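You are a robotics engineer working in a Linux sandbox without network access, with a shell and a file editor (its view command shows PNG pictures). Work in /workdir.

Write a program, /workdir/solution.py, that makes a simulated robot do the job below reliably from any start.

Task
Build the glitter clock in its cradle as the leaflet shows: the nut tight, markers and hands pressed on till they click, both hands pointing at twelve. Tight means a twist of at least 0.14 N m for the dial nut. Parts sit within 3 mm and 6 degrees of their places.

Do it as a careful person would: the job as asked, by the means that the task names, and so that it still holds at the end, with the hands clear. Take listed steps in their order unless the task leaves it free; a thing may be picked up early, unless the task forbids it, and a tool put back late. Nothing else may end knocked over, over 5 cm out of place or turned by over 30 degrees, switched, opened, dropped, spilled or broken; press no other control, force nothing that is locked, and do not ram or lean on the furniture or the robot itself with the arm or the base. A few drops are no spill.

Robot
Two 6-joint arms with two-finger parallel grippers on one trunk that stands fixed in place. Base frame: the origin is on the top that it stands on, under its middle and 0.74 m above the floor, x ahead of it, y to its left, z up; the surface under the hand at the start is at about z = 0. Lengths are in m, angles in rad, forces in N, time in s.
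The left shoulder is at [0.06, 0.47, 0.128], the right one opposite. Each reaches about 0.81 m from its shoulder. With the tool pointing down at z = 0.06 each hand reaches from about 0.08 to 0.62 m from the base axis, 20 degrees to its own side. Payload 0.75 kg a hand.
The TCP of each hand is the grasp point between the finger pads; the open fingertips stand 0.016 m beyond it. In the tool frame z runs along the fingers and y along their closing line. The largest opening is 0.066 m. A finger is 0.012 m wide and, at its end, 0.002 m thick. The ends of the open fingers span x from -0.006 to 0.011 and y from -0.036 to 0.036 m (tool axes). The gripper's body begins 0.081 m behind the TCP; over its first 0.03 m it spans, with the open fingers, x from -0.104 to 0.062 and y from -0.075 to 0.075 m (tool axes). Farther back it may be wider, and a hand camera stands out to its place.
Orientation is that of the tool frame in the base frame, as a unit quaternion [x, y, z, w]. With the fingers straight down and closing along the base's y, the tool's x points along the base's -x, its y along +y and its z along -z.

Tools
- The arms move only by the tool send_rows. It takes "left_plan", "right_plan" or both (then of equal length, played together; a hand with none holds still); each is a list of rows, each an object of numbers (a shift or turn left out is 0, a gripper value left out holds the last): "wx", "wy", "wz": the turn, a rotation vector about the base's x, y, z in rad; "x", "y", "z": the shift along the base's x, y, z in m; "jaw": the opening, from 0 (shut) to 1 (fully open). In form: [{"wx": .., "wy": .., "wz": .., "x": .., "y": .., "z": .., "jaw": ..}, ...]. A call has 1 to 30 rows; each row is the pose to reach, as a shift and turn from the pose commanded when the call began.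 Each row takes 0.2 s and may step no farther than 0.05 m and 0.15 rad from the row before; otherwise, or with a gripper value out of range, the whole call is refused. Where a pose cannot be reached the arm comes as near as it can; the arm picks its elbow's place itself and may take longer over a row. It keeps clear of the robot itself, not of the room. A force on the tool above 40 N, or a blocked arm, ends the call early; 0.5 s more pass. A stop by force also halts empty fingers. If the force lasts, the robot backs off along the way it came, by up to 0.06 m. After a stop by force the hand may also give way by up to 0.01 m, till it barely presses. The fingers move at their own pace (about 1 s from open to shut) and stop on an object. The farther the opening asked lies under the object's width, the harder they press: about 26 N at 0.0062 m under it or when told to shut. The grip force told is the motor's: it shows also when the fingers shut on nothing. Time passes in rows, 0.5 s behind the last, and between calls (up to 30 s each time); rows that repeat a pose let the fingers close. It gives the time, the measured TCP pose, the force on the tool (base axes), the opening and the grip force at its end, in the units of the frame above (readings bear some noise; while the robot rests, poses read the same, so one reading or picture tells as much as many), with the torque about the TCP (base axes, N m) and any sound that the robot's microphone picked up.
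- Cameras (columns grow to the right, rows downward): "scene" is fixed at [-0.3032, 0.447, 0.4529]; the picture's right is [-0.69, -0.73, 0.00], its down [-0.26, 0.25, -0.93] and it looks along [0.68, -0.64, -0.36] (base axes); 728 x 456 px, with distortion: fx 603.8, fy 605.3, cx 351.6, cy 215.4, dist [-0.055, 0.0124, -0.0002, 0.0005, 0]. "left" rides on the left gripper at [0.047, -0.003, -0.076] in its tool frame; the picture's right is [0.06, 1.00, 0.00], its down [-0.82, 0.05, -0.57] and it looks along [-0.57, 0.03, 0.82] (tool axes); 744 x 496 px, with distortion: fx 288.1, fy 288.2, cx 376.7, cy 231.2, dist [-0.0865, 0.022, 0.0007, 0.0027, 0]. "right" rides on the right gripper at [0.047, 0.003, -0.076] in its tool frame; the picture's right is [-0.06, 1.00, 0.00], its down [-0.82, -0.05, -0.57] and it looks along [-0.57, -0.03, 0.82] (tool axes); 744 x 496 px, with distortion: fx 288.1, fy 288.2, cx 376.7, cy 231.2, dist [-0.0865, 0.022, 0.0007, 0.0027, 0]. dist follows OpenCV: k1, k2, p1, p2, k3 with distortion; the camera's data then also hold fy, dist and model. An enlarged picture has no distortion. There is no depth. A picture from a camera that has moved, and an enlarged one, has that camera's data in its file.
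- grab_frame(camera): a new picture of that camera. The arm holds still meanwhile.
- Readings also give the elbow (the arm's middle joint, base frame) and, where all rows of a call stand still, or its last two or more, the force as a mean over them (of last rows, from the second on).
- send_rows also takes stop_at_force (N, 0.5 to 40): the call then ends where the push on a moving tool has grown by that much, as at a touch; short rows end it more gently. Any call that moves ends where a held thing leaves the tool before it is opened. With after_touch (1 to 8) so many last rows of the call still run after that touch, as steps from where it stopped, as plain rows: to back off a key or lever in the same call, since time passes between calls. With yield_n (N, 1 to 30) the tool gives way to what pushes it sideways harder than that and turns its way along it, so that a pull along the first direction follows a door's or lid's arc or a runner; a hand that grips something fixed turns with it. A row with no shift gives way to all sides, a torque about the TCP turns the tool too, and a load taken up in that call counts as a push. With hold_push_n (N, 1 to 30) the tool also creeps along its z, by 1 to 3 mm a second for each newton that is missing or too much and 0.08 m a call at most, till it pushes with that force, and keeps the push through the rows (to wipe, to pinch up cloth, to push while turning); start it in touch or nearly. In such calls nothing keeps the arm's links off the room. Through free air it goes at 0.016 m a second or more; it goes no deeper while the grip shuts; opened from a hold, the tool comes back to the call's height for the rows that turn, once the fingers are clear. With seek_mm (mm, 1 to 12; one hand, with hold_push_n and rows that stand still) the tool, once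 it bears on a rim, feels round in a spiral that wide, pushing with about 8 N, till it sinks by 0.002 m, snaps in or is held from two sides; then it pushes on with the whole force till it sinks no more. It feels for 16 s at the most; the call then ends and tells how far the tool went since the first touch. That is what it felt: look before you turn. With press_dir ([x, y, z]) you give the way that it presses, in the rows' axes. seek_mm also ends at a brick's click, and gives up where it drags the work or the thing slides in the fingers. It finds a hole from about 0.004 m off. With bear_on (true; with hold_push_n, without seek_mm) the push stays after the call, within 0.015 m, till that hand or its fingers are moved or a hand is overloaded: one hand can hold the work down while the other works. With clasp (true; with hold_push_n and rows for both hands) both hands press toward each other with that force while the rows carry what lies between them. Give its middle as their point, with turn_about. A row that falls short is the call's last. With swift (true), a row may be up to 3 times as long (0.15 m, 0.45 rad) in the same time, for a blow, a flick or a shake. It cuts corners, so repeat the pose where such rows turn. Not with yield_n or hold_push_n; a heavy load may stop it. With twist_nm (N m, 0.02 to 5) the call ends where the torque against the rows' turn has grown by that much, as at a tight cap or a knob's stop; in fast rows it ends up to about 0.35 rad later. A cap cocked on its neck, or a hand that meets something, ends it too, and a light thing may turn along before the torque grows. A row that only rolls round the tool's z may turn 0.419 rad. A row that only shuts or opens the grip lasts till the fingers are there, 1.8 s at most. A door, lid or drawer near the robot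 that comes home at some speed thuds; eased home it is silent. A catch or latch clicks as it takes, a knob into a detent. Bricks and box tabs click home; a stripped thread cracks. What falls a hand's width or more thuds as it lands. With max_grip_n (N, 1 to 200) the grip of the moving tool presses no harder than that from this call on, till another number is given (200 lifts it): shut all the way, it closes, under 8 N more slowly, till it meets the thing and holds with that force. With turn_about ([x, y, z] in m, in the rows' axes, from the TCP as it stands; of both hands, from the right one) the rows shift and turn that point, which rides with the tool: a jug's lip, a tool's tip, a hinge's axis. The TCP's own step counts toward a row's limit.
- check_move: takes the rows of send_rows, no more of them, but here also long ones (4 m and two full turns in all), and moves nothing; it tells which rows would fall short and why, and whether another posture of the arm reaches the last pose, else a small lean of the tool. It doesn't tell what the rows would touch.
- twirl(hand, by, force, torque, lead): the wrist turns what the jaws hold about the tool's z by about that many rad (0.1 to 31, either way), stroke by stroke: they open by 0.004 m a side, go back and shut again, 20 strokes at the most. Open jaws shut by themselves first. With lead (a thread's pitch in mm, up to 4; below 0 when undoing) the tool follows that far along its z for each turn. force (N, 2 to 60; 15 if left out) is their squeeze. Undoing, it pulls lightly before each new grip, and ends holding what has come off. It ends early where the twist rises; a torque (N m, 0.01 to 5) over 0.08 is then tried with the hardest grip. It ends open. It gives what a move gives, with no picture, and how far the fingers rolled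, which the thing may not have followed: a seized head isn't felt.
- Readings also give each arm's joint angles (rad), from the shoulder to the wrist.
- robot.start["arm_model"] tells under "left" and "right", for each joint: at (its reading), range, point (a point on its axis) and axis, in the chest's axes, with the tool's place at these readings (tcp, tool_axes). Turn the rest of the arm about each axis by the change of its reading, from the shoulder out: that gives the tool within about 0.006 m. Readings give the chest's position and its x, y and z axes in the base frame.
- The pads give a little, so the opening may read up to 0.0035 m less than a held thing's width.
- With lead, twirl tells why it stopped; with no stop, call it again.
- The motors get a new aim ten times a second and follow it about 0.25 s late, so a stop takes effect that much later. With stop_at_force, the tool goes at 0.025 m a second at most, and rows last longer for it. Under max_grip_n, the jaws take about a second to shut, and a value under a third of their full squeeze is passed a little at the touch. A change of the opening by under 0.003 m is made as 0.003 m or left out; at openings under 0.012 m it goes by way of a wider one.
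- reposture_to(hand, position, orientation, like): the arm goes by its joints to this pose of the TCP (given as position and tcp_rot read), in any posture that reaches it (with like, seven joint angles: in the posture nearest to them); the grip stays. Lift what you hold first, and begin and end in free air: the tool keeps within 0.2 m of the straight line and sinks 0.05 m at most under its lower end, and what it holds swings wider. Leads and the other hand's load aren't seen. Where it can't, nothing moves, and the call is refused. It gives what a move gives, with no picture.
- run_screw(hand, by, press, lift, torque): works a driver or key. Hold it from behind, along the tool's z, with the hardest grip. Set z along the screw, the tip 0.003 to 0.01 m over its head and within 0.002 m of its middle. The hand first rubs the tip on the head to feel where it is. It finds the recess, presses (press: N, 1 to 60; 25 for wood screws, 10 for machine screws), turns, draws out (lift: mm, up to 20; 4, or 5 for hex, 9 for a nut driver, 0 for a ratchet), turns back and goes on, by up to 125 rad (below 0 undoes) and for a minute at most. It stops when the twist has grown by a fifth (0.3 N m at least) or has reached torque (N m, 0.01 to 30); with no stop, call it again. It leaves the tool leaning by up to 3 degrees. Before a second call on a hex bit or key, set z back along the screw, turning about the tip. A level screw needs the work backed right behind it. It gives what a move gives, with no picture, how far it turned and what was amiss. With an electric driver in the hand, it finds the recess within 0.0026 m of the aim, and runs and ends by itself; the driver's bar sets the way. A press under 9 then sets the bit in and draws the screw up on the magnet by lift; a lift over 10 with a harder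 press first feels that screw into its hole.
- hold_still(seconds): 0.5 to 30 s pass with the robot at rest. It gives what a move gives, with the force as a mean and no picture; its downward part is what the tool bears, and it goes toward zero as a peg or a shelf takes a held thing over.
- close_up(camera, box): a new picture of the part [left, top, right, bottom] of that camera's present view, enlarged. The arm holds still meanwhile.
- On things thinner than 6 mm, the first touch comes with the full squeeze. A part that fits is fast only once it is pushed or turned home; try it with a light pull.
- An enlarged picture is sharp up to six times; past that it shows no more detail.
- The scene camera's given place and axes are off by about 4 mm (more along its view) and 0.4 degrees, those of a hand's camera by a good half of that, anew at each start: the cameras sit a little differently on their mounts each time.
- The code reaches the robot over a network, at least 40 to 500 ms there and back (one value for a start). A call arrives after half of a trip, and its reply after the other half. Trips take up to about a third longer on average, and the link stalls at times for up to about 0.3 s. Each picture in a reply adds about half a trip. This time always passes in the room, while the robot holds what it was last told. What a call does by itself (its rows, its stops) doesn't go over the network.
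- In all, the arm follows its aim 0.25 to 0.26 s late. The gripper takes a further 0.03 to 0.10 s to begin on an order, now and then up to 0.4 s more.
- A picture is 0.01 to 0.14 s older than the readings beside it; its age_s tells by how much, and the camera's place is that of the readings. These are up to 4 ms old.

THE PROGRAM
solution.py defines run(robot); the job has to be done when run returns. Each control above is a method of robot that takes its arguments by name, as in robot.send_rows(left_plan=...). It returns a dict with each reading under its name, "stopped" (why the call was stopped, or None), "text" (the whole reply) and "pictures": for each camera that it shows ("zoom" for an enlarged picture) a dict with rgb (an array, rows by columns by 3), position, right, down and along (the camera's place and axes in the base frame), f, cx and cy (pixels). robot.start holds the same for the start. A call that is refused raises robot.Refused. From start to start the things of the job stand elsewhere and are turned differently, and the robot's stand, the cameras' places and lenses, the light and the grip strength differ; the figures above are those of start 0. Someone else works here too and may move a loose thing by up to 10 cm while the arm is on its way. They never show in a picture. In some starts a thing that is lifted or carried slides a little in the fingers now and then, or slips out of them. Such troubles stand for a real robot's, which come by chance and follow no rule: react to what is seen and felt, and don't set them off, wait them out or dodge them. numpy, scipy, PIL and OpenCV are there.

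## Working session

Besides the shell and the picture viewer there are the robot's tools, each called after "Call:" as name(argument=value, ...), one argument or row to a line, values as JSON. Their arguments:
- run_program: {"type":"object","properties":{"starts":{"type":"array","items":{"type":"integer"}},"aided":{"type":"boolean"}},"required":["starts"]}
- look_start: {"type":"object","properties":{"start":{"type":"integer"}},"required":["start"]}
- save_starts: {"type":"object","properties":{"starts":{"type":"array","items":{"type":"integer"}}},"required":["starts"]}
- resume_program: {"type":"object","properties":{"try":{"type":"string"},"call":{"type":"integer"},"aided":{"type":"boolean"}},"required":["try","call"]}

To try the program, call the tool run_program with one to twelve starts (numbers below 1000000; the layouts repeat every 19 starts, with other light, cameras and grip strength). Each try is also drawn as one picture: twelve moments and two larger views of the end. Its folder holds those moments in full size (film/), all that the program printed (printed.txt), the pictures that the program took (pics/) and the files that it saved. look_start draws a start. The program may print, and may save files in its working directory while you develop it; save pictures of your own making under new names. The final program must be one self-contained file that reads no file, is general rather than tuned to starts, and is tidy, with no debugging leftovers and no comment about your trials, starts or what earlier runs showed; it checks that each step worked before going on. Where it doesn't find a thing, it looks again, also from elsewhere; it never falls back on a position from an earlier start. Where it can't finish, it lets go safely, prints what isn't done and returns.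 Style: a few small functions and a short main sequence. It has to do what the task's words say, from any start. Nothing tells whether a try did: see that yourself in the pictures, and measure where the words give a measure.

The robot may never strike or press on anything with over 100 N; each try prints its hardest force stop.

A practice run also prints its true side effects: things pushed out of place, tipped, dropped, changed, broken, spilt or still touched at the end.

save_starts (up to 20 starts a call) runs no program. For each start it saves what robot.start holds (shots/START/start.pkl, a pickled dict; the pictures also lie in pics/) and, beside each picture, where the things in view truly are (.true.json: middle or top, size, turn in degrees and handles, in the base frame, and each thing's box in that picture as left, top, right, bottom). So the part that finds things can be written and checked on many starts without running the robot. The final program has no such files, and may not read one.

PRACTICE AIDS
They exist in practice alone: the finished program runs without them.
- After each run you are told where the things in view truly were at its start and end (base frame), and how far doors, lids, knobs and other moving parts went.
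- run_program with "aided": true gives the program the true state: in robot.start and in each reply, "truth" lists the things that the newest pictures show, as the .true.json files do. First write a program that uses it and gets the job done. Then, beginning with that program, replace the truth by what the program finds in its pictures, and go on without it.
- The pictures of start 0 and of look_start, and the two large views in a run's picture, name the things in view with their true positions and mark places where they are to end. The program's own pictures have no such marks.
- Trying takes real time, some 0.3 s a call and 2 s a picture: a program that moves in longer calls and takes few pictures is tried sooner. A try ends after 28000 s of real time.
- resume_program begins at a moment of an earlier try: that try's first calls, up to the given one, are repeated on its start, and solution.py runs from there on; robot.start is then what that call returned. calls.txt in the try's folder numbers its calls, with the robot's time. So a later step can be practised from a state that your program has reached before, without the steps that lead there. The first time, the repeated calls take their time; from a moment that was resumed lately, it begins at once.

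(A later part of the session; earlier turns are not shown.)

```bash
cd /workdir/dev; cat src/a_geom.py src/b_vision.py
```

```text
import collections
import copy
import itertools

import cv2
import numpy as np
from scipy.optimize import least_squares
from scipy.spatial.transform import Rotation

MM = 0.001
DEG = np.pi / 180
inv = np.linalg.inv
norm = np.linalg.norm


# ---------------------------------------------------------------- poses (4 x 4, also stacked)

def pose(position=(0, 0, 0), axes=np.eye(3)):
    position, axes = np.asarray(position, float), np.asarray(axes, float)
    result = np.zeros(np.broadcast_shapes(position.shape[:-1], axes.shape[:-2]) + (4, 4))
    result[..., :3, :3], result[..., :3, 3], result[..., 3, 3] = axes, position, 1
    return result


def spin(axis, angle):
    """The turn about coordinate axis 0, 1 or 2."""
    result = pose(np.zeros(np.shape(angle) + (3,)))
    i, j = (axis + 1) % 3, (axis + 2) % 3
    result[..., i, i] = result[..., j, j] = np.cos(angle)
    result[..., j, i], result[..., i, j] = np.sin(angle), -np.sin(angle)
    return result


def turns(count):
    return spin(2, np.arange(count) * 2 * np.pi / count)


def from_vector(vector):
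    """The pose for a shift followed by a rotation vector."""
    vector = np.array(vector, float)
    return pose(vector[..., :3], Rotation.from_rotvec(vector[..., 3:]).as_matrix())


def to_vector(frame):
    return np.concatenate([frame[..., :3, 3], Rotation.from_matrix(frame[..., :3, :3]).as_rotvec()], -1)


def moved(frame, points):
    return points @ np.swapaxes(frame[..., :3, :3], -1, -2) + frame[..., None, :3, 3]


def difference(goal, start):
    """Shift and turn from one pose to another, in the base's axes."""
    turn = goal[..., :3, :3] @ np.swapaxes(start[..., :3, :3], -1, -2)
    return to_vector(pose(goal[..., :3, 3] - start[..., :3, 3], turn))


def raised(frame, height):
    return pose((0, 0, height)) @ frame


def heading(frame):
    return np.arctan2(frame[1, 0], frame[0, 0])


def levelled(frame, level):
    return pose((*frame[:2, 3], level)) @ spin(2, heading(frame))


def wrapped(angle):
    return (angle + np.pi) % (2 * np.pi) - np.pi


def downward(yaw, pitch=0.0):
    """The tool pointing down with its camera behind it, seen along yaw; pitch swings the fingers ahead."""
    return spin(2, yaw) @ spin(1, np.pi - np.asarray(pitch))


# ---------------------------------------------------------------- kinematics

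# The program's tool frame lies between the fingertips: TIP is its place in the frame of the TCP.
UPPER_ARM, FOREARM, TIP = np.array([0.05955, 0, 0.3]), 0.3, np.array([0.0028, 0, 0.016])
HAND = TIP + (0, 0, 0.1997)
LINKS = [(2, pose()), (1, pose(UPPER_ARM)), (1, pose((FOREARM, 0, 0))), (0, pose()), (1, pose()),
         (0, spin(1, np.pi / 2) @ pose(HAND))]
JOINT_LOW = np.array([-2.0, -1.2, -1.1, -1.9, 0.2, -2.9])
JOINT_HIGH = np.array([2.0, 1.17, 1.45, 1.9, 2.1, 2.9])


def link_frames(joints, shoulder):
    """The frame at the end of each link; the last one is the tool's."""
    frames = [pose(shoulder)]
    for index, (axis, link) in enumerate(LINKS):
        frames.append(frames[-1] @ spin(axis, joints[..., index]) @ link)
    return frames[1:]


def solve_joints(tool, shoulder, stretch=0.9999):
    """Elbow-up joint angles for a tool pose; out of reach, those of the arm stretched toward it."""
    wrist = tool[..., :3, 3] - tool[..., :3, :3] @ HAND - shoulder
    upper, bend, span = norm(UPPER_ARM), np.arctan2(UPPER_ARM[0], UPPER_ARM[2]), norm(wrist, axis=-1)
    chord = np.clip(span, 0.05, stretch * (upper + FOREARM))
    at_shoulder = np.arccos((upper ** 2 + chord ** 2 - FOREARM ** 2) / (2 * upper * chord))
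    at_elbow = np.arccos((upper ** 2 + FOREARM ** 2 - chord ** 2) / (2 * upper * FOREARM))
    waist = np.arctan2(wrist[..., 1], wrist[..., 0])
    lean = np.arccos(wrist[..., 2] / span) - at_shoulder - bend
    elbow = np.pi / 2 - at_elbow + bend
    rest = spin(1, -lean - elbow) @ spin(2, -waist) @ tool @ spin(1, -np.pi / 2)
    return np.stack([waist, lean, elbow, np.arctan2(rest[..., 1, 0], -rest[..., 2, 0]),
                     np.arccos(np.clip(rest[..., 0, 0], -1, 1)),
                     np.arctan2(rest[..., 0, 1], rest[..., 0, 2])], -1)
from a_geom import *  # DEV


# ---------------------------------------------------------------- pictures and colours

def camera_pose(data):
    axes = np.array([data["right"], data["down"], data["along"]]).T
    return pose(data["position"], Rotation.from_matrix(axes).as_matrix())


def ramp(value, low, high):
    return np.clip((value - low) / (high - low), 0, 1)


# How much a colour looks like a material. Its arguments are logarithms, all zero for the bare table.
def green(red, blue, light):
    return ramp(-red, 0.12, 0.28) * ramp(blue, 0.5, 0.3) * ramp(light, -1.5, -1.1)


def brown(red, blue, light):
    return ramp(red, 0.1, 0.24) * ramp(red + 0.3 * blue, 0.0, 0.1) * ramp(blue, 0.1, -0.05)


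def gold(red, blue, light):
    return ramp(blue, -0.2, -0.5) * ramp(red + 0.3 * blue, 0.1, 0.0)


def black(red, blue, light):
    return ramp(light - 2.5 * np.clip(blue, 0, 0.2), -0.65, -1.15) * ramp(blue, -0.5, -0.25)


def pale(red, blue, light):
    return ramp(blue + 0.4 * red, 0.04, 0.12) * ramp(blue, 0.9, 0.7) * ramp(light, -1.5, -1.1)


def navy(red, blue, light):
    return ramp(blue, 0.6, 0.8)


def plain(red, blue, light):
    return ramp(light, -1.0, -0.6) * ramp(abs(red), 0.2, 0.14) * ramp(blue, -0.25, -0.15) * ramp(blue, 0.6, 0.4)


def paleness(red, blue, light):
    return np.clip(blue + 0.4 * red, -0.05, 0.15)


class Picture:
    """A picture with its camera's true pose and the colour that the table has in that camera."""

    def __init__(self, data, camera, tint=(1, 1, 1), fingers=()):
        self.rgb = cv2.GaussianBlur(data["rgb"].astype(np.float32), (0, 0), 0.8)
        self.size = np.array(self.rgb.shape[1::-1])
        self.focal = np.array([data["f"], data.get("fy", data["f"])])
        self.centre = np.array([data["cx"], data["cy"]])
        self.lens = np.array(data.get("dist", np.zeros(5)), float)
        self.camera = camera
        self.white = np.array(tint) * np.percentile(self.rgb[::8, ::8, 1], 80)
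        self.clear = ~self.covered_by(fingers)

    def covered_by(self, solids):
        mask = np.zeros(self.rgb.shape[:2], np.uint8)
        for solid in solids:
            ahead = solid[(solid - self.camera[:3, 3]) @ self.camera[:3, 2] > 0.005]
            if len(ahead) > 2:
                cv2.fillConvexPoly(mask, cv2.convexHull(self.project(ahead).astype(np.int32)), 1)
        return mask > 0

    def hide(self, solids, in_front=()):
        """Leave out these convex solids and what lies behind them."""
        self.clear = self.clear & (self.covered_by(in_front) | ~self.covered_by(solids))

    def project(self, points):
        local = (points - self.camera[:3, 3]) @ self.camera[:3, :3]
        flat = local[..., :2] / np.maximum(local[..., 2:], 0.005)
        square = np.minimum((flat ** 2).sum(-1, keepdims=True), 4)
        k1, k2, p1, p2 = self.lens[:4]
        skew = np.array([p2, p1])
        bent = flat * (1 + square * (k1 + square * k2) + 2 * (flat @ skew)[..., None]) + square * skew
        return bent * self.focal + self.centre

    def on_level(self, pixels, height):
        """Where the rays of these pixels meet a level plane."""
        matrix = np.array([[self.focal[0], 0, self.centre[0]], [0, self.focal[1], self.centre[1]], [0, 0, 1]])
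        flat = cv2.undistortPoints(np.array(pixels, float).reshape(-1, 1, 2), matrix, self.lens)[:, 0]
        rays = np.c_[flat, np.ones(len(flat))] @ self.camera[:3, :3].T
        return self.camera[:3, 3] + rays * (height - self.camera[2, 3]) / np.minimum(rays[:, 2:], -0.01)

    def sample(self, pixels):
        return cv2.remap(self.rgb, pixels.astype(np.float32), None, cv2.INTER_LINEAR)

    def shows(self, pixels):
        """Which pixels lie in the picture, clear of the fingers."""
        spots = np.clip(pixels, 0, self.size - 1)
        return (spots == pixels).all(-1) & self.clear[spots[..., 1].astype(int), spots[..., 0].astype(int)]

    def likeness(self, material, rgb=None):
        logs = np.log(((self.rgb if rgb is None else rgb) + 3) / (self.white + 3).astype(np.float32))
        return material(logs[..., 0] - logs[..., 1], logs[..., 2] - logs[..., 1], logs[..., 1])

    def pixels_per_metre(self, point):
        return self.focal[0] / max((point - self.camera[:3, 3]) @ self.camera[:3, 2], 0.01)


# ---------------------------------------------------------------- shapes of the parts (sizes in mm)

def lathe(*profile, at=(0, 0), sides=32):
    """Points of a round solid from (radius, height) pairs."""
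    angles = np.arange(sides) * 2 * np.pi / sides
    return MM * np.array([(at[0] + radius * np.cos(a), at[1] + radius * np.sin(a), z)
                          for radius, z in profile for a in angles])


def slab(width, length, corner, heights, at=(0, 0)):
    """Points of a plate with round corners."""
    points = lathe(*[(corner, z) for z in heights])
    outward = np.sign(np.round(points[:, :2], 9) + 1e-12 * points[:, 1::-1])
    points[:, :2] += MM * (outward * (width / 2 - corner, length / 2 - corner) + at)
    return points


class Shape:
    """A part: convex solids that make its outline, closed lines marked on its top, and pieces of another colour.

    A part in another attitude is a shape of its own, which knows its `kind` and how that is laid in it.
    """

    def __init__(self, name, material, solids, marks=(), extras=(), kind=None, laying=pose()):
        self.name, self.material, self.solids, self.marks = name, material, solids, marks
        self.extras, self.kind, self.laying, self.pattern = extras, kind or self, laying, None
        self.bulk = [solid for piece in (self, *extras) for solid in piece.solids]
        points = np.vstack(solids)
        self.radius, self.height = norm(points[:, :2], axis=1).max(), points[:, 2].max()
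        self.middle, self.size = (points.max(0) + points.min(0)) / 2, np.ptp(points, axis=0)
        self.blocks = []
        for solid in self.bulk:
            middle, half = (solid.max(0) + solid.min(0))[:2] / 2, np.ptp(solid, axis=0)[:2] / 2
            corner = min((half.sum() - np.abs(solid[:, :2] - middle).sum(1).max()) / (2 - 2 ** 0.5), *half)
            self.blocks.append((middle, half - corner, corner, solid[:, 2].max()))

    def distance(self, points):
        """How far points in the shape's own frame are from it and from all that lies under it."""
        gaps = []
        for middle, core, corner, top in self.blocks:
            beside = norm(np.maximum(np.abs(points[..., :2] - middle) - core, 0), axis=-1) - corner
            gaps.append(outside(beside, points[..., 2] - top))
        return np.min(gaps, 0)


def outside(beside, above):
    return np.where((beside > 0) & (above > 0), np.hypot(beside, above), np.maximum(beside, above))


def marker(radius, height):
    return [lathe((radius - 0.85, 0), (radius, 0.85), (radius, height - 2.2), (radius - 1.05, height - 0.6),
                  (radius - 3.2, height))]


def on_its_side(shape):
    """The shape of a marker that lies with its top toward y."""
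    laying = pose((0, -shape.height / 2, shape.radius)) @ spin(0, -np.pi / 2)
    return Shape("lying " + shape.name, shape.material, [moved(laying, shape.solids[0])], kind=shape, laying=laying)


def clock_hand(*blade):
    corners = [(side * x, y, z) for x, y in blade for side in (-1, 1) for z in (0, 3.8)]
    return [lathe((7.9, 0), (7.9, 8.3)), MM * np.array(corners)]


def socket_place(hour):
    return 66 * np.array([np.sin(hour * np.pi / 6), np.cos(hour * np.pi / 6)])


TRAY = Shape("tray", green, [slab(130, 175, 7, (6.9, 7))])
CRADLE = Shape("cradle", brown, [slab(140, 140, 9, (0, 13.7)), slab(73, 83, 3, (13, 35), at=(0, 5))]
               + [lathe((6.8, 13), (6.8, 42), at=at) for at in itertools.product((-50, 50), repeat=2)])
SHAFT = Shape("shaft", gold, [lathe((4, 16), (4, 33.3), (3.3, 34)), lathe((1.5, 42.5), (1.5, 48), (1, 48.5))])
MOVEMENT = Shape("movement", black, [slab(56, 56, 3, (0, 16)), slab(18, 20, 3, (0, 16), at=(0, 28))], extras=[SHAFT])
DIAL = Shape("dial", pale, [lathe((80, 1.5), (79.8, 9.6), sides=120)],
             [lathe((7.13 if hour % 3 else 8.7, 10), at=socket_place(hour)) for hour in range(12)])
NUMERAL = slab(26, 20, 2, (10,), at=(0, 46))
NUT = Shape("nut", gold, [lathe((10.9, 0), (10.9, 8.8))])
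LARGE = Shape("large marker", gold, marker(7.9, 16))
SMALL = Shape("small marker", black, marker(6.3, 15.8))
POCKETED = Shape("small marker in a pocket", black, [*SMALL.solids, lathe((7.5, 2.9), (7.5, 3))], kind=SMALL)
HOUR_HAND = Shape("hour hand", black, clock_hand((3.5, 5), (4.35, 23.7), (0.8, 35.85)))
MINUTE_HAND = Shape("minute hand", gold, clock_hand((3.4, 5), (4.25, 42.1), (0.8, 54.1)))
ROUND, HANDS, LYING = [NUT, LARGE, SMALL], [HOUR_HAND, MINUTE_HAND], [on_its_side(LARGE), on_its_side(SMALL)]


# ---------------------------------------------------------------- fitting a shape to its edges

def contour(picture, shape, frame, count):
    """Points on the shape's outline and marks, their outward normals in the picture, and which are marks."""
    pieces = list(shape.solids) + list(shape.marks)
    hulls = []
    for piece in pieces:
        pixels = picture.project(moved(frame, piece))
        order = cv2.convexHull(pixels.astype(np.float32), returnPoints=False)[:, 0]
        steps = np.roll(pixels[order], -1, 0) - pixels[order]
        lengths = norm(steps, axis=1) + 1e-9
        hulls.append((piece[order], pixels[order], steps[:, ::-1] * (1, -1) / lengths[:, None], lengths))
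    spacing = sum(hull[3].sum() for hull in hulls) / count
    found = []
    for index, (corners, _, normals, lengths) in enumerate(hulls):
        ends = np.r_[0, np.cumsum(lengths)]
        along = np.interp(np.arange(spacing / 2, ends[-1], spacing), ends, np.arange(len(ends)))
        edge = along.astype(int)
        points = corners[edge] + (np.roll(corners, -1, 0) - corners)[edge] * (along - edge)[:, None]
        keep, is_mark = np.ones(len(points), bool), index >= len(shape.solids)
        pixels = picture.project(moved(frame, points))
        for other, (_, outer, sides, _) in enumerate(hulls[:len(shape.solids)]):
            if other != index and not is_mark:
                keep &= (pixels @ sides.T - (outer * sides).sum(1)).max(1) > 1.5
        found.append(np.c_[points, normals[edge], np.full(len(points), is_mark)][keep])
    found = np.vstack(found)
    return found[:, :3], found[:, 3:5], found[:, 5] > 0


def find_edges(picture, material, pixels, normals, is_mark, reach):
    """How far along each normal the material ends, how clearly, and whether that spot is in view."""
    stride = max(1.0, reach / 14)
    offsets = np.arange(-17, 18) * stride
    line = pixels[:, None] + offsets[:, None] * normals[:, None]
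    across = stride * normals[:, None, ::-1] * (1, -1)
    colours = np.mean([picture.sample(line + side * across) for side in (-1.5, 0, 1.5)], 0)
    like, shown = picture.likeness(material, colours), picture.shows(line)
    step = norm(colours[:, 4:-2] - colours[:, 2:-4], axis=2) / picture.white[1]
    lit = ramp(colours[:, 6:, 1] / picture.white[1], 0.15, 0.3)
    ending = np.where(is_mark[:, None], 0.5, np.clip(like[:, :-6] - like[:, 6:], 0, 1)) * lit
    score = step * ending * shown[:, 6:] * shown[:, :-6] * ramp(np.abs(offsets[3:-3]), 1.5 * reach + 1, reach / 3)
    best = score.argmax(1)[:, None]
    near = np.clip(best + np.arange(-2, 3), 0, score.shape[1] - 1)
    peak = np.take_along_axis(step, near, 1)
    peak = np.maximum(peak - peak.max(1, keepdims=True) / 2, 0) + 1e-9
    shift = (offsets[3:-3][near] * peak).sum(1) / peak.sum(1)
    return shift, ramp(score.max(1), 0.01, 0.08), shown[:, 14] & shown[:, 20]


FACE = 10 * MM
PATTERN_STEP, PATCH = 0.3 * MM, 14


def pattern_in(picture, frame, margin=0):
    """The fine glitter pattern on the dial's face as this picture shows it; NaN where it is hidden."""
    axis = np.arange(-270 - margin, 271 + margin) * PATTERN_STEP
    face = np.stack([*np.meshgrid(axis[::10], axis[::10]), np.full((len(axis[::10]),) * 2, FACE)], -1)
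    index = np.stack(np.meshgrid(*[np.arange(len(axis), dtype=np.float32) / 10] * 2), -1)
    pixels = cv2.remap(picture.project(moved(frame, face)).astype(np.float32), index, None, cv2.INTER_LINEAR)
    grey = np.log(picture.sample(pixels).mean(2) + 10)
    detail = np.clip(cv2.GaussianBlur(grey, (0, 0), 0.8) - cv2.GaussianBlur(grey, (0, 0), 5), -0.15, 0.15)
    return np.where(picture.shows(pixels), detail, np.nan)


def find_patches(picture, pattern, frame, reach):
    """Points of the dial's face, the points where their patches of pattern seem to be, and how sure that is."""
    span = int(reach / PATTERN_STEP) + 2
    margin = 10 * (span // 10 + 1)
    seen, found = pattern_in(picture, frame, margin), []
    for row, column in itertools.product(range(PATCH + 14, 520, 22), repeat=2):
        point = (np.array([column, row]) - 270) * PATTERN_STEP
        patch = pattern[row - PATCH:row + PATCH + 1, column - PATCH:column + PATCH + 1]
        if np.isnan(patch).any() or np.isnan(seen[row + margin, column + margin]):
            continue
        window = seen[row + margin - PATCH - span:row + margin + PATCH + span + 1,
                      column + margin - PATCH - span:column + margin + PATCH + span + 1]
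        score = cv2.matchTemplate(np.nan_to_num(window), patch, cv2.TM_CCOEFF_NORMED)
        i, j = np.add(np.unravel_index(score[1:-1, 1:-1].argmax(), (2 * span - 1,) * 2), 1)
        sides = np.array([[score[i, j - 1], score[i - 1, j]], [score[i, j + 1], score[i + 1, j]]])
        fraction = np.clip((sides[1] - sides[0]) / np.maximum(4 * score[i, j] - 2 * sides.sum(0), 1e-6), -1, 1)
        shifted = point + (np.array([j, i]) - span + fraction) * PATTERN_STEP
        found.append([*point, FACE, *shifted, FACE, ramp(score[i, j], 0.4, 0.65)])
    found = np.reshape(found, (-1, 7))
    return found[:, :3], found[:, 3:6], found[:, 6]


class Fit:
    """A shape's pose fitted to pictures, searching ever less far (`reaches`, mm) round its edges or pattern.

    `slack` tells how far (mm, degrees) the shape may plausibly be from the guess, along the axes of `pivot`,
    a frame fixed to the shape.
    """

    def __init__(self, pictures, shape, guess, slack, reaches, count=160, pivot=pose()):
        self.pictures, self.shape, self.pose, self.pivot = pictures, shape, guess, pivot
        spread = np.array(slack) * np.repeat([MM, DEG], 3)
        trust = 4 if shape.pattern is None else 1
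        pieces = [(shape, count)] + [(extra, count / 3) for extra in shape.extras]
        for reach in np.array(reaches) * MM:
            rows = np.vstack([self.equations(picture, reach, *piece) for picture in pictures for piece in pieces])
            slopes, gaps, clarity, shown = rows[:, :6], rows[:, 6], rows[:, 7], rows[:, 8]
            drift, change = to_vector(inv(guess @ pivot) @ self.pose @ pivot), np.zeros(6)
            for tolerance in np.maximum(reach / np.array([1, 2, 3, 4, 6]), 0.12 * MM):
                weights = clarity / (1 + ((gaps - slopes @ change) / tolerance) ** 2) ** 2 / (trust * tolerance) ** 2
                self.information = slopes.T * weights @ slopes
                change = np.linalg.solve(self.information + np.diag(spread ** -2.0),
                                         slopes.T * weights @ gaps - drift / spread ** 2)
            self.pose = self.changed(change)
        self.support = (clarity / (1 + ((gaps - slopes @ change) / (reach / 3)) ** 4)).sum()
        self.match = self.support / max(shown.sum(), count / 5)

    def changed(self, change):
        return self.pose @ self.pivot @ from_vector(change) @ inv(self.pivot)

    def equations(self, picture, reach, shape, count):
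        scale = picture.pixels_per_metre(self.pose[:3, 3])
        if shape.pattern is None:
            points, normals, is_mark = contour(picture, shape, self.pose, count)
            pixels = picture.project(moved(self.pose, points))
            shift, clarity, shown = find_edges(picture, shape.material, pixels, normals, is_mark, reach * scale)
        else:
            points, found, clarity = find_patches(picture, shape.pattern, self.pose, reach)
            shift = (picture.project(moved(self.pose, found)) - picture.project(moved(self.pose, points))).ravel()
            normals = np.tile(np.eye(2), (len(points), 1))
            points, clarity, shown = np.repeat(points, 2, 0), np.repeat(clarity, 2), np.ones(len(shift))
        nudged = picture.project(moved(self.changed(np.eye(7, 6) * 1e-6), points))
        slopes = ((nudged[:6] - nudged[6]) * normals).sum(2).T / 1e-6
        return np.c_[slopes / scale, shift / scale, clarity, shown]


def learn_pattern(pictures, frame):
    """The dial's pattern between its sockets, pooled from pictures of it in this pose."""
    views = np.ma.masked_invalid([pattern_in(picture, frame) for picture in pictures])
    pattern = np.ma.median(views, 0).filled(np.nan).astype(np.float32)
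    x, y = np.meshgrid(*[np.arange(-270, 271) * PATTERN_STEP / MM] * 2)
    for middle, radius in [((0, 0), 5)] + [(socket_place(hour), 7) for hour in range(12)]:
        pattern[np.hypot(x - middle[0], y - middle[1]) < radius] = np.nan
    pattern[np.hypot(x, y) > 79] = np.nan
    return pattern


# ---------------------------------------------------------------- finding things in a wide picture

class Blob:
    """A patch of one material, measured on a level plane."""

    def __init__(self, picture, outline, height):
        self.edge = picture.on_level(outline, height)[:, :2].astype(np.float32)
        middle, sides, angle = cv2.minAreaRect(self.edge)
        self.middle, self.width, self.length = np.array(middle), min(sides), max(sides)
        self.direction = (angle + 90 * (sides[1] > sides[0])) * DEG
        self.area = cv2.contourArea(self.edge)
        self.slant = np.arctan2(norm(self.middle - picture.camera[:2, 3]), picture.camera[2, 3] - height)
        self.whole = picture.shows(outline[:, None] + np.array([(3, 0), (-3, 0), (0, 3), (0, -3)])).all()


def blobs(picture, material, height, smallest, neck=1):
    """Patches of a material that are at least `smallest` across, parted where less than `neck` pixels join them."""
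    mask = ((picture.likeness(material) > 0.5) & picture.clear).astype(np.uint8)
    cv2.drawContours(mask, cv2.findContours(mask, cv2.RETR_EXTERNAL, cv2.CHAIN_APPROX_NONE)[0], -1, 1, cv2.FILLED)
    mask = cv2.morphologyEx(mask, cv2.MORPH_OPEN, cv2.getStructuringElement(cv2.MORPH_ELLIPSE, (neck, neck)))
    outlines = cv2.findContours(mask, cv2.RETR_EXTERNAL, cv2.CHAIN_APPROX_NONE)[0]
    found = [Blob(picture, outline[:, 0], height) for outline in outlines if len(outline) > 16]
    return [blob for blob in found if blob.area > smallest ** 2 and blob.slant < 62 * DEG]


def table_tint(pictures):
    """The commonest colour in the upper part of these raw pictures, with green as 1."""
    rgb = np.vstack([cv2.blur(data["rgb"].astype(np.float32), (3, 3))[:170:4, ::4].reshape(-1, 3)
                     for data in pictures]) + 3
    rgb = rgb[rgb[:, 1] > np.percentile(rgb[:, 1], 30)]
    chroma = np.log(rgb[:, ::2] / rgb[:, 1:2])
    counts, reds, blues = np.histogram2d(*chroma.T, bins=[np.arange(-0.3, 0.5, 0.02), np.arange(-0.7, 0.2, 0.02)])
    i, j = np.unravel_index(cv2.GaussianBlur(counts, (0, 0), 1).argmax(), counts.shape)
    red, blue = np.median(chroma[norm(chroma - (reds[i] + 0.01, blues[j] + 0.01), axis=1) < 0.06], 0)
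    return np.exp([red, 0, blue])
```

View /tmp/m1.png

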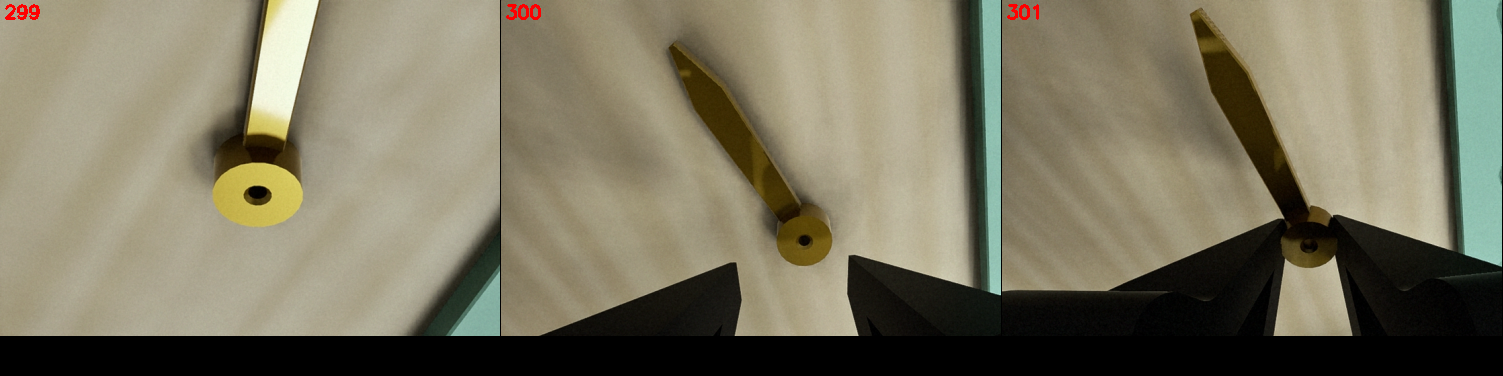

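```bash
cd /workdir; cat dev/f.sh dev/s.sh dev/o.py dev/x2.py dev/sub.py; grep -n "minute hand" runs/054_start24/log.txt | head -20
```

```text
#!/bin/bash
# f.sh RUN from to [lines]: a stretch of a log
awk "/$2/,/$3/" /workdir/runs/$1/log.txt | cut -c1-170 | awk '/^  pic/{printf "p%s ",$2; next}{print}' | grep -v "view \|adjust" | head -${4:-30}
#!/bin/bash
# brief log summary of runs
for d in /workdir/runs/$1*; do echo "== $d"; grep -v "^  pic " $d/log.txt | grep -E "${2:-TROUBLE|FAILED|FINISHED|Error|MOVED|REACH|\] stopped.*(force|blocked|left)|thud|crack|examined unknown|pointing}" | cut -c1-200; grep STEP $d/log.txt | tail -1; done
"""offline: pictures of a run"""
import sys; sys.path.insert(0,'/workdir/dev')
from h import *
import json,importlib,cv2
builtins.log=print
_top=sorted(f for f in os.listdir('/workdir/dev/src') if f.endswith('.py'))[-1][:-3]
globals().update({k:v for k,v in vars(importlib.import_module(_top)).items() if not k.startswith('__')})
class Run:
    def __init__(s,name):
        s.dir=sorted(glob.glob(f'/workdir/runs/{name}*'))[0]; s.meta={}; f=open(s.dir+'/meta.pkl','rb')
        while True:
            try: m=pickle.load(f); s.meta[m['k']]=m
            except EOFError: break
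        s.files=[(p[:-5]+'.png',json.load(open(p))) for p in sorted(glob.glob(s.dir+'/pics/*.json')) if '.true' not in p]
        for m in s.meta.values():
            if m['pattern'] is not None: DIAL.pattern=m['pattern']
    def file(s,k):
        m=s.meta[k]; c=[f for f,j in s.files if abs(j['f']-m['data']['f'])<.06 and np.abs(np.subtract(j['position'],m['data']['position'])).max()<1e-4 and abs(j['cx']-m['data']['cx'])<.06]
        n=sum(1 for i in s.meta if i<k and s.meta[i]['data']['f']==m['data']['f'] and s.meta[i]['data']['cx']==m['data']['cx'] and np.abs(np.subtract(s.meta[i]['data']['position'],m['data']['position'])).max()<1e-4)
        return c[min(n,len(c)-1)]
    def arm(s,k):
        m=s.meta[k]; a=Arm.__new__(Arm); a.side=m['side']; a.shoulder=np.array([.06,.47 if a.side=='left' else -.47,.128]); a.errors,a.tint,a.mount,a.width=m['errors'],m['tint'],m['mount'],m['opening']; a.scene=Scene(); a.load=a.hold=None
        a.joints=solve_joints(camera_pose(m['data'])@inv(a.mount),a.shoulder); return a
    def pic(s,k,cal=None):
        m=s.meta[k]; a=s.arm(cal or k); p=a.develop({**m['data'],'rgb':cv2.imread(s.file(k))[:,:,::-1],'opening':m['opening']}); p.tool=a.true_tool(p.joints); p.truth=m['truth']; p.things=m['things']; return p
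def show(p,size=None,gain=170):
    im=np.clip(p.data['rgb']*(gain/p.white[1]),0,255).astype(np.uint8)[:,:,::-1].copy()
    return im if size is None else cv2.resize(im,size,interpolation=cv2.INTER_AREA)
def dots(im,p,pts,col=(0,255,0),r=20):
    for a in p.project(np.reshape(pts,(-1,3))): cv2.circle(im,tuple(int(v) for v in np.clip(a,-1e4,1e4)*16),r,col,-1,cv2.LINE_AA,4)
    return im
def draw(p,shape,T,reach=1,count=120,size=None,im=None):
    im=show(p) if im is None else im
    pts,n,mk=contour(p,shape,T,count); uv=p.project(moved(T,pts)); sh,cl,shown=find_edges(p,shape.material,uv,n,mk,reach*MM*p.pixels_per_metre(T[:3,3]))
    for a,b,c,d in zip(uv,n,sh,cl):
        cv2.circle(im,tuple(int(v) for v in a*16),24,(0,255,0) if d>.3 else (0,0,255),-1,cv2.LINE_AA,4)
        if d>.3: cv2.line(im,tuple(int(v) for v in a*16),tuple(int(v) for v in (a+b*c)*16),(255,255,0),1,cv2.LINE_AA,4)
    return im if size is None else cv2.resize(im,size,interpolation=cv2.INTER_AREA)
def mont(ims,cols,size=None,name='/tmp/m1.png'):
    if size: ims=[cv2.resize(i,size,interpolation=cv2.INTER_AREA) for i in ims]
    ims=list(ims)+[ims[0]*0]*(-len(ims)%cols); cv2.imwrite(name,np.vstack([np.hstack(ims[i:i+cols]) for i in range(0,len(ims),cols)]))
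if __name__=='__main__':
    r=Run(sys.argv[1]); cols=int(sys.argv[2]); w=int(sys.argv[3]); ims=[]
    for k in map(int,sys.argv[4:]):
        im=show(r.pic(k)); sc=min(w/im.shape[1],w*.75/im.shape[0]); im=cv2.resize(im,None,fx=sc,fy=sc,interpolation=cv2.INTER_AREA); c=np.zeros((int(w*.75)+1,w+1,3),np.uint8); c[:im.shape[0],:im.shape[1]]=im; cv2.putText(c,str(k),(4,18),0,.6,(0,0,255),2); ims.append(c)
    mont(ims,cols)
def load(name):
    n,c,start,DIAL.pattern,st=pickle.load(open(f'/workdir/dev/cp/{name}.pkl','rb')); return st
"""dev main: the job with a checkpoint after each step; resumes from the checkpoint it is started at"""
import sys; sys.path.insert(0,'/workdir/dev')
from h import *
import h_job
from h_job import *
del log
import builtins,traceback
_l=builtins.log
def quiet(*tags): builtins.log=lambda *a: None if str(a[0]).strip().startswith(tags) else _l(*a)
np.set_printoptions(linewidth=200,formatter={'float':lambda v:f'{v:5.1f}'})
def T(robot,names=('adle',' nut','dial','ment')):
    robot.grab_frame(camera='right'); log('      TRUTH',[(x['name'][-6:],x['centre'],x['yaw'],x['tilt']) for x in robot.truth if x['name'][-4:] in names])
def begin(robot):
    robot=Counted(robot)
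    if robot.start['t']>1:
        name,st,r=restore(robot); R,L=st['R'],st['L']
        for a in(L,R):
            for k,v in dict(aimed=a.joints,snapped=False,rounds=0,held_width=0).items(): a.__dict__.setdefault(k,v)
            a.note(r)
        for t in R.scene.things: t.__dict__.setdefault('setbacks',0); t.__dict__.setdefault('askew',False)
        R.scene.__dict__.setdefault('stand',R.scene.fixed[-1])
    else:
        scene=Scene(); R,L=Arm(robot,'right',scene),Arm(robot,'left',scene); st=dict(R=R,L=L,done=0)
    R.partner,L.partner=L,R
    return robot,st,R,L
def go(robot,st,R,steps=None):
    for i in steps or range(st['done'],len(STEPS)):
        t0=time.process_time()
        try: ok=attempt(R,*STEPS[i])
        except Exception: log(traceback.format_exc()); raise
        log('  cpu',round(time.process_time()-t0,1))
        if not ok: log('FAILED',STEPS[i][0]); attempt(R,'clear',withdraw); return
        st['done']=i+1; checkpoint(robot,f's{i:02d}',st)
    attempt(R,'clear',withdraw); log('FINISHED',robot.t,robot.n)
def sub(f,a,b,n=1):
    f='/workdir/dev/src/'+f; s=open(f).read(); assert s.count(a)==n,(f,a,s.count(a)); open(f,'w').write(s.replace(a,b))
def between(f,a,b,new):
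    f='/workdir/dev/src/'+f; s=open(f).read(); i=s.index(a); j=s.index(b,i+1) if b else len(s); open(f,'w').write(s[:i]+new+s[j:])
214:   recognise [('nut', 0.17), ('large marker', 0.62), ('minute hand', 0.2), ('lying large marker', 0.36), ('lying large marker', 0.36)]
220:   recognise [('nut', 0.75), ('large marker', 0.3), ('minute hand', 0.13), ('lying large marker', 0.28), ('lying large marker', 0.26)]
309:   recognise [('nut', 0.23), ('large marker', 0.68), ('minute hand', 0.17), ('lying large marker', 0.39), ('lying large marker', 0.39)]
338:   recognise [('nut', 0.27), ('large marker', 0.7), ('minute hand', 0.23), ('lying large marker', 0.42), ('lying large marker', 0.39)]
367:   recognise [('nut', 0.23), ('large marker', 0.72), ('minute hand', 0.18), ('lying large marker', 0.46), ('lying large marker', 0.43)]
741:STEP the minute hand 0 t 2174.3 call 1017
746:   recognise [('nut', 0.16), ('large marker', 0.19), ('minute hand', 0.77), ('lying large marker', 0.23), ('lying large marker', 0.22)]
747:  examined minute hand [426.5   8.5   4.8] -163 0.77
748:  plan minute hand right 5.2 4.2
770:STEP the minute hand's direction 0 t 2266.0 call 1062
773:  inspected minute hand [ -0.3  -0.3  -0.3 -14.1  -3.9 -13.7] 0.18
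777:  inspected minute hand [ -0.2  -0.2  -0.3   5.6 -12.1 -49.9] 0.17
781:  inspected minute hand [ -0.1  -0.3  -0.5   1.6  -2.1 -21.9] 0.18
783:TROUBLE the minute hand's direction the minute hand does not point at twelve
792:STEP the minute hand's direction 1 t 2325.8 call 1091
795:  inspected minute hand [ -0.2  -0.2  -0.3  -2.2  -3.1 -17.6] 0.19
799:  inspected minute hand [ -0.2  -0.5  -0.1 -21.1  -5.2 -15.8] 0.18
803:  inspected minute hand [ -0.3  -0.3  -0.1 -12.3  -8.4 -21.1] 0.19
805:TROUBLE the minute hand's direction the minute hand does not point at twelve
817:STEP the minute hand's direction 2 t 2409.0 call 1127
```

```bash
cd /workdir; dev/f.sh 054_start24 "STEP the minute hand 0" "direction 1" 40; echo; dev/f.sh 054_start25 "STEP the minute hand 0" "direction 2" 70
```

```text
STEP the minute hand 0 t 2174.3 call 1017
p296 p297 p298 p299    recognise [('nut', 0.16), ('large marker', 0.19), ('minute hand', 0.77), ('lying large marker', 0.23), ('lying large marker', 0.22)]
  examined minute hand [426.5   8.5   4.8] -163 0.77
  plan minute hand right 5.2 4.2
p300    hover [ -0.2   0.2  -0.2  -0.4  -1.0  -3.3] 0.62
   down [ -1.4  -2.0  -1.6  -3.8   7.0  -1.1]
   gripped 0.0144 [  0.1  -1.0  -1.0  -2.6   2.8  -2.9]
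p301    hold [  0.4  -0.0  -0.1  -0.1  -6.2  -0.6] 0.13 0.0144
p302    hold [  0.8  -0.0   0.2  -0.1  -1.5  -0.2] 0.04 0.0142
p303    sight [ -0.1  -0.1  -0.1  -1.1   2.0  -5.2] 0.46 131
p304    hold [ -0.3   0.1  -0.1   0.3   1.6   1.4] 0.08 0.0142
p305    sight [ -0.2   0.2   0.1   0.3   1.6  -0.1] 0.44 126
   lower [ -0.4   0.2   2.2   7.3   0.5  -2.1] [  0.3   0.3  -0.9]
  [1058 send_rows] None ['heard: snap']
p306    hold [  0.6   0.1   0.1   0.5  -1.9   4.3] 0.09 0.0142
   pressed 0 5.9 True
  cpu 1.8
CHECKPOINT s19 call 1062 t 2266.0
STEP the minute hand's direction 0 t 2266.0 call 1062
p307 p308   inspected minute hand [ -0.3  -0.3  -0.3 -14.1  -3.9 -13.7] 0.18
  pointing -0.8 [ -0.3  -0.2  -0.3 -14.1  -3.9 -13.7]
p309 p310   inspected minute hand [ -0.2  -0.2  -0.3   5.6 -12.1 -49.9] 0.17
  pointing -2.9 [ -0.2  -0.2  -0.3   5.6 -12.1 -49.9]
p311 p312   inspected minute hand [ -0.1  -0.3  -0.5   1.6  -2.1 -21.9] 0.18
  pointing -1.3 [ -0.1  -0.3  -0.5   1.6  -2.1 -21.9]
TROUBLE the minute hand's direction the minute hand does not point at twelve
p313 p314 p315 p316 p317 p318 p319 p320 STEP the minute hand's direction 1 t 2325.8 call 1091

STEP the minute hand 0 t 1631.9 call 913
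p258 p259 p260 p261    recognise [('nut', 0.03), ('large marker', 0.05), ('minute hand', 0.75), ('lying large marker', 0.11), ('lying large marker', 0.11)]
  examined minute hand [346.5  43.6   4.4] -103 0.75
  plan minute hand right 2.7 2.4
p262    hover [  0.2  -0.4  -0.0  -1.8   0.5   1.0] 0.81
   down [ -0.4  -2.7  -0.9  -3.0   5.6  -5.3]
   gripped 0.0148 [ -0.5   0.2  -0.6   4.1  -1.5   0.7]
p263    hold [  0.8  -0.1  -0.4  -5.0  -2.7   6.6] 0.91 0.0148
p264    hold [ -0.4   0.2   0.1   0.5  -5.9  -7.7] 0.68 0.0148
p265    sight [  0.0   0.0   0.0  -0.4  -0.2  -7.0] 0.81 260
p266    hold [ -0.2  -0.0  -0.2  -0.4   4.8   5.6] 0.71 0.0148
p267    sight [ -0.1   0.0  -0.0   0.3  -0.5   0.1] 0.81 249
   lower [  1.8   1.7   4.3  12.8 -10.8   0.4] [ -2.5  -2.6  -2.7]
p268    hold [  0.3  -0.0  -0.0  -2.9   0.2  11.6] 0.36 0.0148
   pressed 0 4.5 False
p269    hold [ -0.5  -0.0  -0.2  -2.8   1.8  -3.8] 0.32 0.0148
p270    sight [  0.1  -0.0   0.3   0.0   0.8  -0.2] 0.81 244
   lower [  1.1  -0.9   0.3   1.1  -2.9 -15.1] [  0.5   0.3  -0.8]
p271    hold [  0.1  -0.1  -0.1  -1.4  -0.9  -1.3] 0.35 0.0148
   pressed 1 7.2 False
p272    sight [ -0.5  -0.8  -0.3  -0.1   0.3   0.0] 0.55 160
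   lower [  0.7   1.0   0.5   8.3   1.7  -1.1] [  0.9   2.0   2.0]
  [974 send_rows] None ['heard: snap']
  cpu 2.7
CHECKPOINT s19 call 976 t 1741.3
STEP the minute hand's direction 0 t 1741.3 call 976
p273 p274   inspected minute hand [ -0.0   0.1  -0.0 -17.1  -8.7   0.9] 0.15
  pointing 0.0 [ -0.0   0.1  -0.0 -17.1  -8.7   0.9]
p275 p276   inspected minute hand [ -0.1   0.2  -0.4  -3.2   4.3   0.8] 0.17
  pointing 0.0 [ -0.1   0.2  -0.4  -3.2   4.3   0.8]
p277 p278   inspected minute hand [ -0.0  -0.0  -0.2 -18.8  -3.7   5.7] 0.16
  pointing 0.3 [ -0.0  -0.0  -0.2 -18.8  -3.7   5.7]
TROUBLE the minute hand's direction the minute hand does not point at twelve
p279 p280 p281 p282 p283 p284 p285 p286 STEP the minute hand's direction 1 t 1787.4 call 1004
p287 p288   inspected minute hand [  0.1   0.2  -0.2 -14.2   5.0  -5.4] 0.19
  pointing -0.3 [  0.1   0.2  -0.2 -14.2   5.0  -5.4]
p289 p290   inspected minute hand [  0.0   0.0  -0.4 -14.5   0.3   4.5] 0.16
  pointing 0.3 [  0.0   0.0  -0.4 -14.5   0.3   4.5]
p291 p292   inspected minute hand [ -0.0   0.3  -0.7  -1.6   8.0   1.9] 0.17
  pointing 0.1 [ -0.0   0.3  -0.7  -1.6   8.0   1.9]
TROUBLE the minute hand's direction the minute hand does not point at twelve
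  offset [ -0.7  -2.5]
p312 p313 p314 STEP the minute hand's direction 2 t 1893.2 call 1062
```

```bash
cd /workdir; cat dev/h.py; grep -h "pointing" runs/05[0-4]*/log.txt | head -60
```

```text
"""dev harness: logging, call counting, checkpoints"""
import os; os.environ["OMP_NUM_THREADS"]=os.environ["OPENBLAS_NUM_THREADS"]="1"
import sys,builtins,pickle,copyreg,glob,os,time
sys.path.insert(0,'/workdir/dev/src')
import numpy as np
np.set_printoptions(precision=4,suppress=True,linewidth=170)
_f=[None]
def log(*a):
    if _f[0] is None: _f[0]=open('log.txt','a')
    print(*a,file=_f[0],flush=True)
builtins.log=log
import b_vision
def _shape(name):
    for m in list(sys.modules.values()):
        if getattr(m,'__file__',None) and '/dev/src/' in m.__file__:
            for v in list(vars(m).values())+b_vision.LYING:
                if isinstance(v,b_vision.Shape) and v.name==name: return v
    raise KeyError(name)
def _new(d):
    s=b_vision.Shape.__new__(b_vision.Shape); s.__dict__.update(d); s.kind=s; return s
copyreg.pickle(b_vision.Shape,lambda s:(_new,({k:v for k,v in vars(s).items() if k!='kind'},)) if s.name=='unknown' else (_shape,(s.name,)))
def _robot(): return CUR[0]
CUR=[None]; LIMIT=[2200,3000]
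class Counted:
    def __init__(s,r): s.r=r; s.start=r.start; s.Refused=r.Refused; s.n=0; s.t=r.start['t']; s.truth={}; s.last=r.start; CUR[0]=s; s.t0=time.time(); s.k=0
    def __reduce__(s): return (_robot,())
    def __getattr__(s,name):
        def f(**k):
            s.k+=1
            if s.k>LIMIT[0] or time.time()-s.t0>LIMIT[1]: log('WATCHDOG',s.k,time.time()-s.t0); raise SystemExit
            out=getattr(s.r,name)(**k); s.n+=1
            if out.get('truth'): s.truth=out['truth']
            if 't' in out and 'right_position' in out: s.t=out['t']; s.last=out
            if out.get('stopped') or 'sound' in out.get('text','') or 'hear' in out.get('text',''): log(f'  [{s.n} {name}]',out.get('stopped'),[l for l in out['text'].split('\n') if 'sound' in l or 'hear' in l])
            if 'out of reach' in out.get('text',''): log(f'  [{s.n} {name}] REACH',[l[-130:] for l in out['text'].split('\n') if 'out of reach' in l])
            return out
        return f
def checkpoint(robot,name,state):
    r=robot.hold_still(seconds=0.5); key=np.r_[r['t']/100,r['right_position'],r['left_position']]
    fn=f"/workdir/dev/cp/{os.path.basename(os.getcwd())}_{name}"
    np.save(fn+'.npy',key); pickle.dump((name,robot.n,robot.start,b_vision.DIAL.pattern,state),open(fn+'.pkl','wb'))
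    log('CHECKPOINT',name,'call',robot.n,'t',r['t'])
def restore(robot):
    r=robot.start; key=np.r_[r['t']/100,r['right_position'],r['left_position']]
    fn=min(glob.glob('/workdir/dev/cp/*.npy'),key=lambda f:np.abs(np.load(f)-key).sum()); 
    name,robot.n,robot.start,b_vision.DIAL.pattern,state=pickle.load(open(fn[:-4]+'.pkl','rb'))
    log('RESTORED',fn,np.abs(np.load(fn)-key).sum()); return name,state,r
_k=[0]
def log_picture(arm,data):
    _k[0]+=1; log(f'  pic {_k[0]} call {arm.robot.n} t {arm.robot.t}')
    with open('meta.pkl','ab') as f: pickle.dump(dict(k=_k[0],side=arm.side,opening=arm.width,errors=arm.errors,tint=arm.tint,mount=arm.mount,data={k:v for k,v in data.items() if k!='rgb'},truth=arm.robot.truth,things=[(t.shape.name,t.pose) for t in arm.scene.things],pattern=b_vision.DIAL.pattern if _k[0]%50==1 else None),f)
builtins.log_picture=log_picture

def log_move(arm,start,postures,lead):
    with open('moves.pkl','ab') as f: pickle.dump(dict(side=arm.side,start=start,postures=postures,lead=lead,end=arm.joints,load=arm.load and arm.load.name,n=arm.robot.n),f)
builtins.log_move=log_move
  pointing 1.4 [ -0.3  -0.1  -0.0 -29.2  20.3  24.4]
  pointing 0.2 [  0.3  -0.2  -0.6 -17.3  10.6   4.2]
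  pointing 0.1 [  0.3  -0.6   0.1 -11.0 -13.0   1.9]
  pointing 0.1 [  0.3  -0.1   0.3  -0.3 -15.5   1.0]
  pointing -0.1 [  0.4   0.5  -0.1 -31.8  10.2  -2.6]
  pointing 0.6 [ -0.6  -0.3  -0.4   5.1   2.7  11.0]
  pointing -0.2 [ -0.4   0.1  -0.1 -27.0   4.5  -3.7]
  pointing -0.8 [ -0.3  -0.2  -0.3 -14.1  -3.9 -13.7]
  pointing -2.9 [ -0.2  -0.2  -0.3   5.6 -12.1 -49.9]
  pointing -1.3 [ -0.1  -0.3  -0.5   1.6  -2.1 -21.9]
  pointing -1.0 [ -0.2  -0.2  -0.3  -2.2  -3.1 -17.6]
  pointing -0.9 [ -0.2  -0.5  -0.1 -21.1  -5.2 -15.8]
  pointing -1.2 [ -0.3  -0.3  -0.1 -12.3  -8.4 -21.1]
  pointing -1.1 [ -0.1  -0.3  -0.4 -14.7 -11.4 -19.2]
  pointing 0.1 [ -0.1  -0.3  -0.4 -15.4  -4.0   1.3]
  pointing -1.2 [ -0.1  -0.1  -0.3 -10.3 -14.7 -20.4]
  pointing -11.9 [ -0.2  -0.1  -0.1  15.4   1.3 -207.3]
  pointing 0.0 [ -0.4  -0.6  -0.7   8.2  -1.2   0.7]
  pointing -0.2 [ -0.4  -0.1   0.3  -3.4  10.7  -3.5]
  pointing 0.0 [ -0.0   0.1  -0.0 -17.1  -8.7   0.9]
  pointing 0.0 [ -0.1   0.2  -0.4  -3.2   4.3   0.8]
  pointing 0.3 [ -0.0  -0.0  -0.2 -18.8  -3.7   5.7]
  pointing -0.3 [  0.1   0.2  -0.2 -14.2   5.0  -5.4]
  pointing 0.3 [  0.0   0.0  -0.4 -14.5   0.3   4.5]
  pointing 0.1 [ -0.0   0.3  -0.7  -1.6   8.0   1.9]
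  pointing -0.2 [ -0.0   0.1  -0.1  -8.6   2.5  -2.9]
  pointing -0.1 [  0.1   0.1  -0.3 -11.2   3.4  -1.0]
  pointing -0.1 [ -0.1   0.1   0.2   4.2  -7.1  -1.5]
  pointing 0.0 [  0.0   0.1  -0.1 -12.6  -6.0   0.9]
  pointing 0.1 [  0.0  -0.0  -0.1 -26.5 -10.8   1.7]
  pointing -0.1 [  0.2   0.0  -0.3   1.8  -0.4  -1.3]
  pointing 0.1 [ -0.1   0.2  -0.2   5.4   3.6   1.6]
  pointing -0.1 [ -0.1   0.1  -0.3  -8.8   0.4  -0.9]
  pointing -0.2 [  0.0   0.1   0.1  -2.0  -1.4  -2.9]
  pointing -0.2 [  0.1   0.4  -0.4  12.8  -0.8  -4.2]
  pointing -0.1 [ -0.1   0.2  -0.1   3.7  -2.5  -1.8]
  pointing -0.1 [ -0.0   0.0   0.2 -17.1  -6.6  -1.7]
  pointing 0.6 [  0.2   0.1   0.3 -38.9   2.0   9.9]
  pointing -0.4 [  0.1  -0.2  -0.1 -21.2   5.8  -7.2]
  pointing 0.1 [ -0.7  -0.2  -0.1   1.0  12.6   1.1]
  pointing -0.6 [  0.5   0.1  -0.5   4.6   6.8 -10.5]
  pointing 0.3 [ -0.3   0.5   0.5   2.4  14.2   5.9]
  pointing 0.2 [ -0.1   0.2  -0.7   6.3 -19.8   4.0]
```

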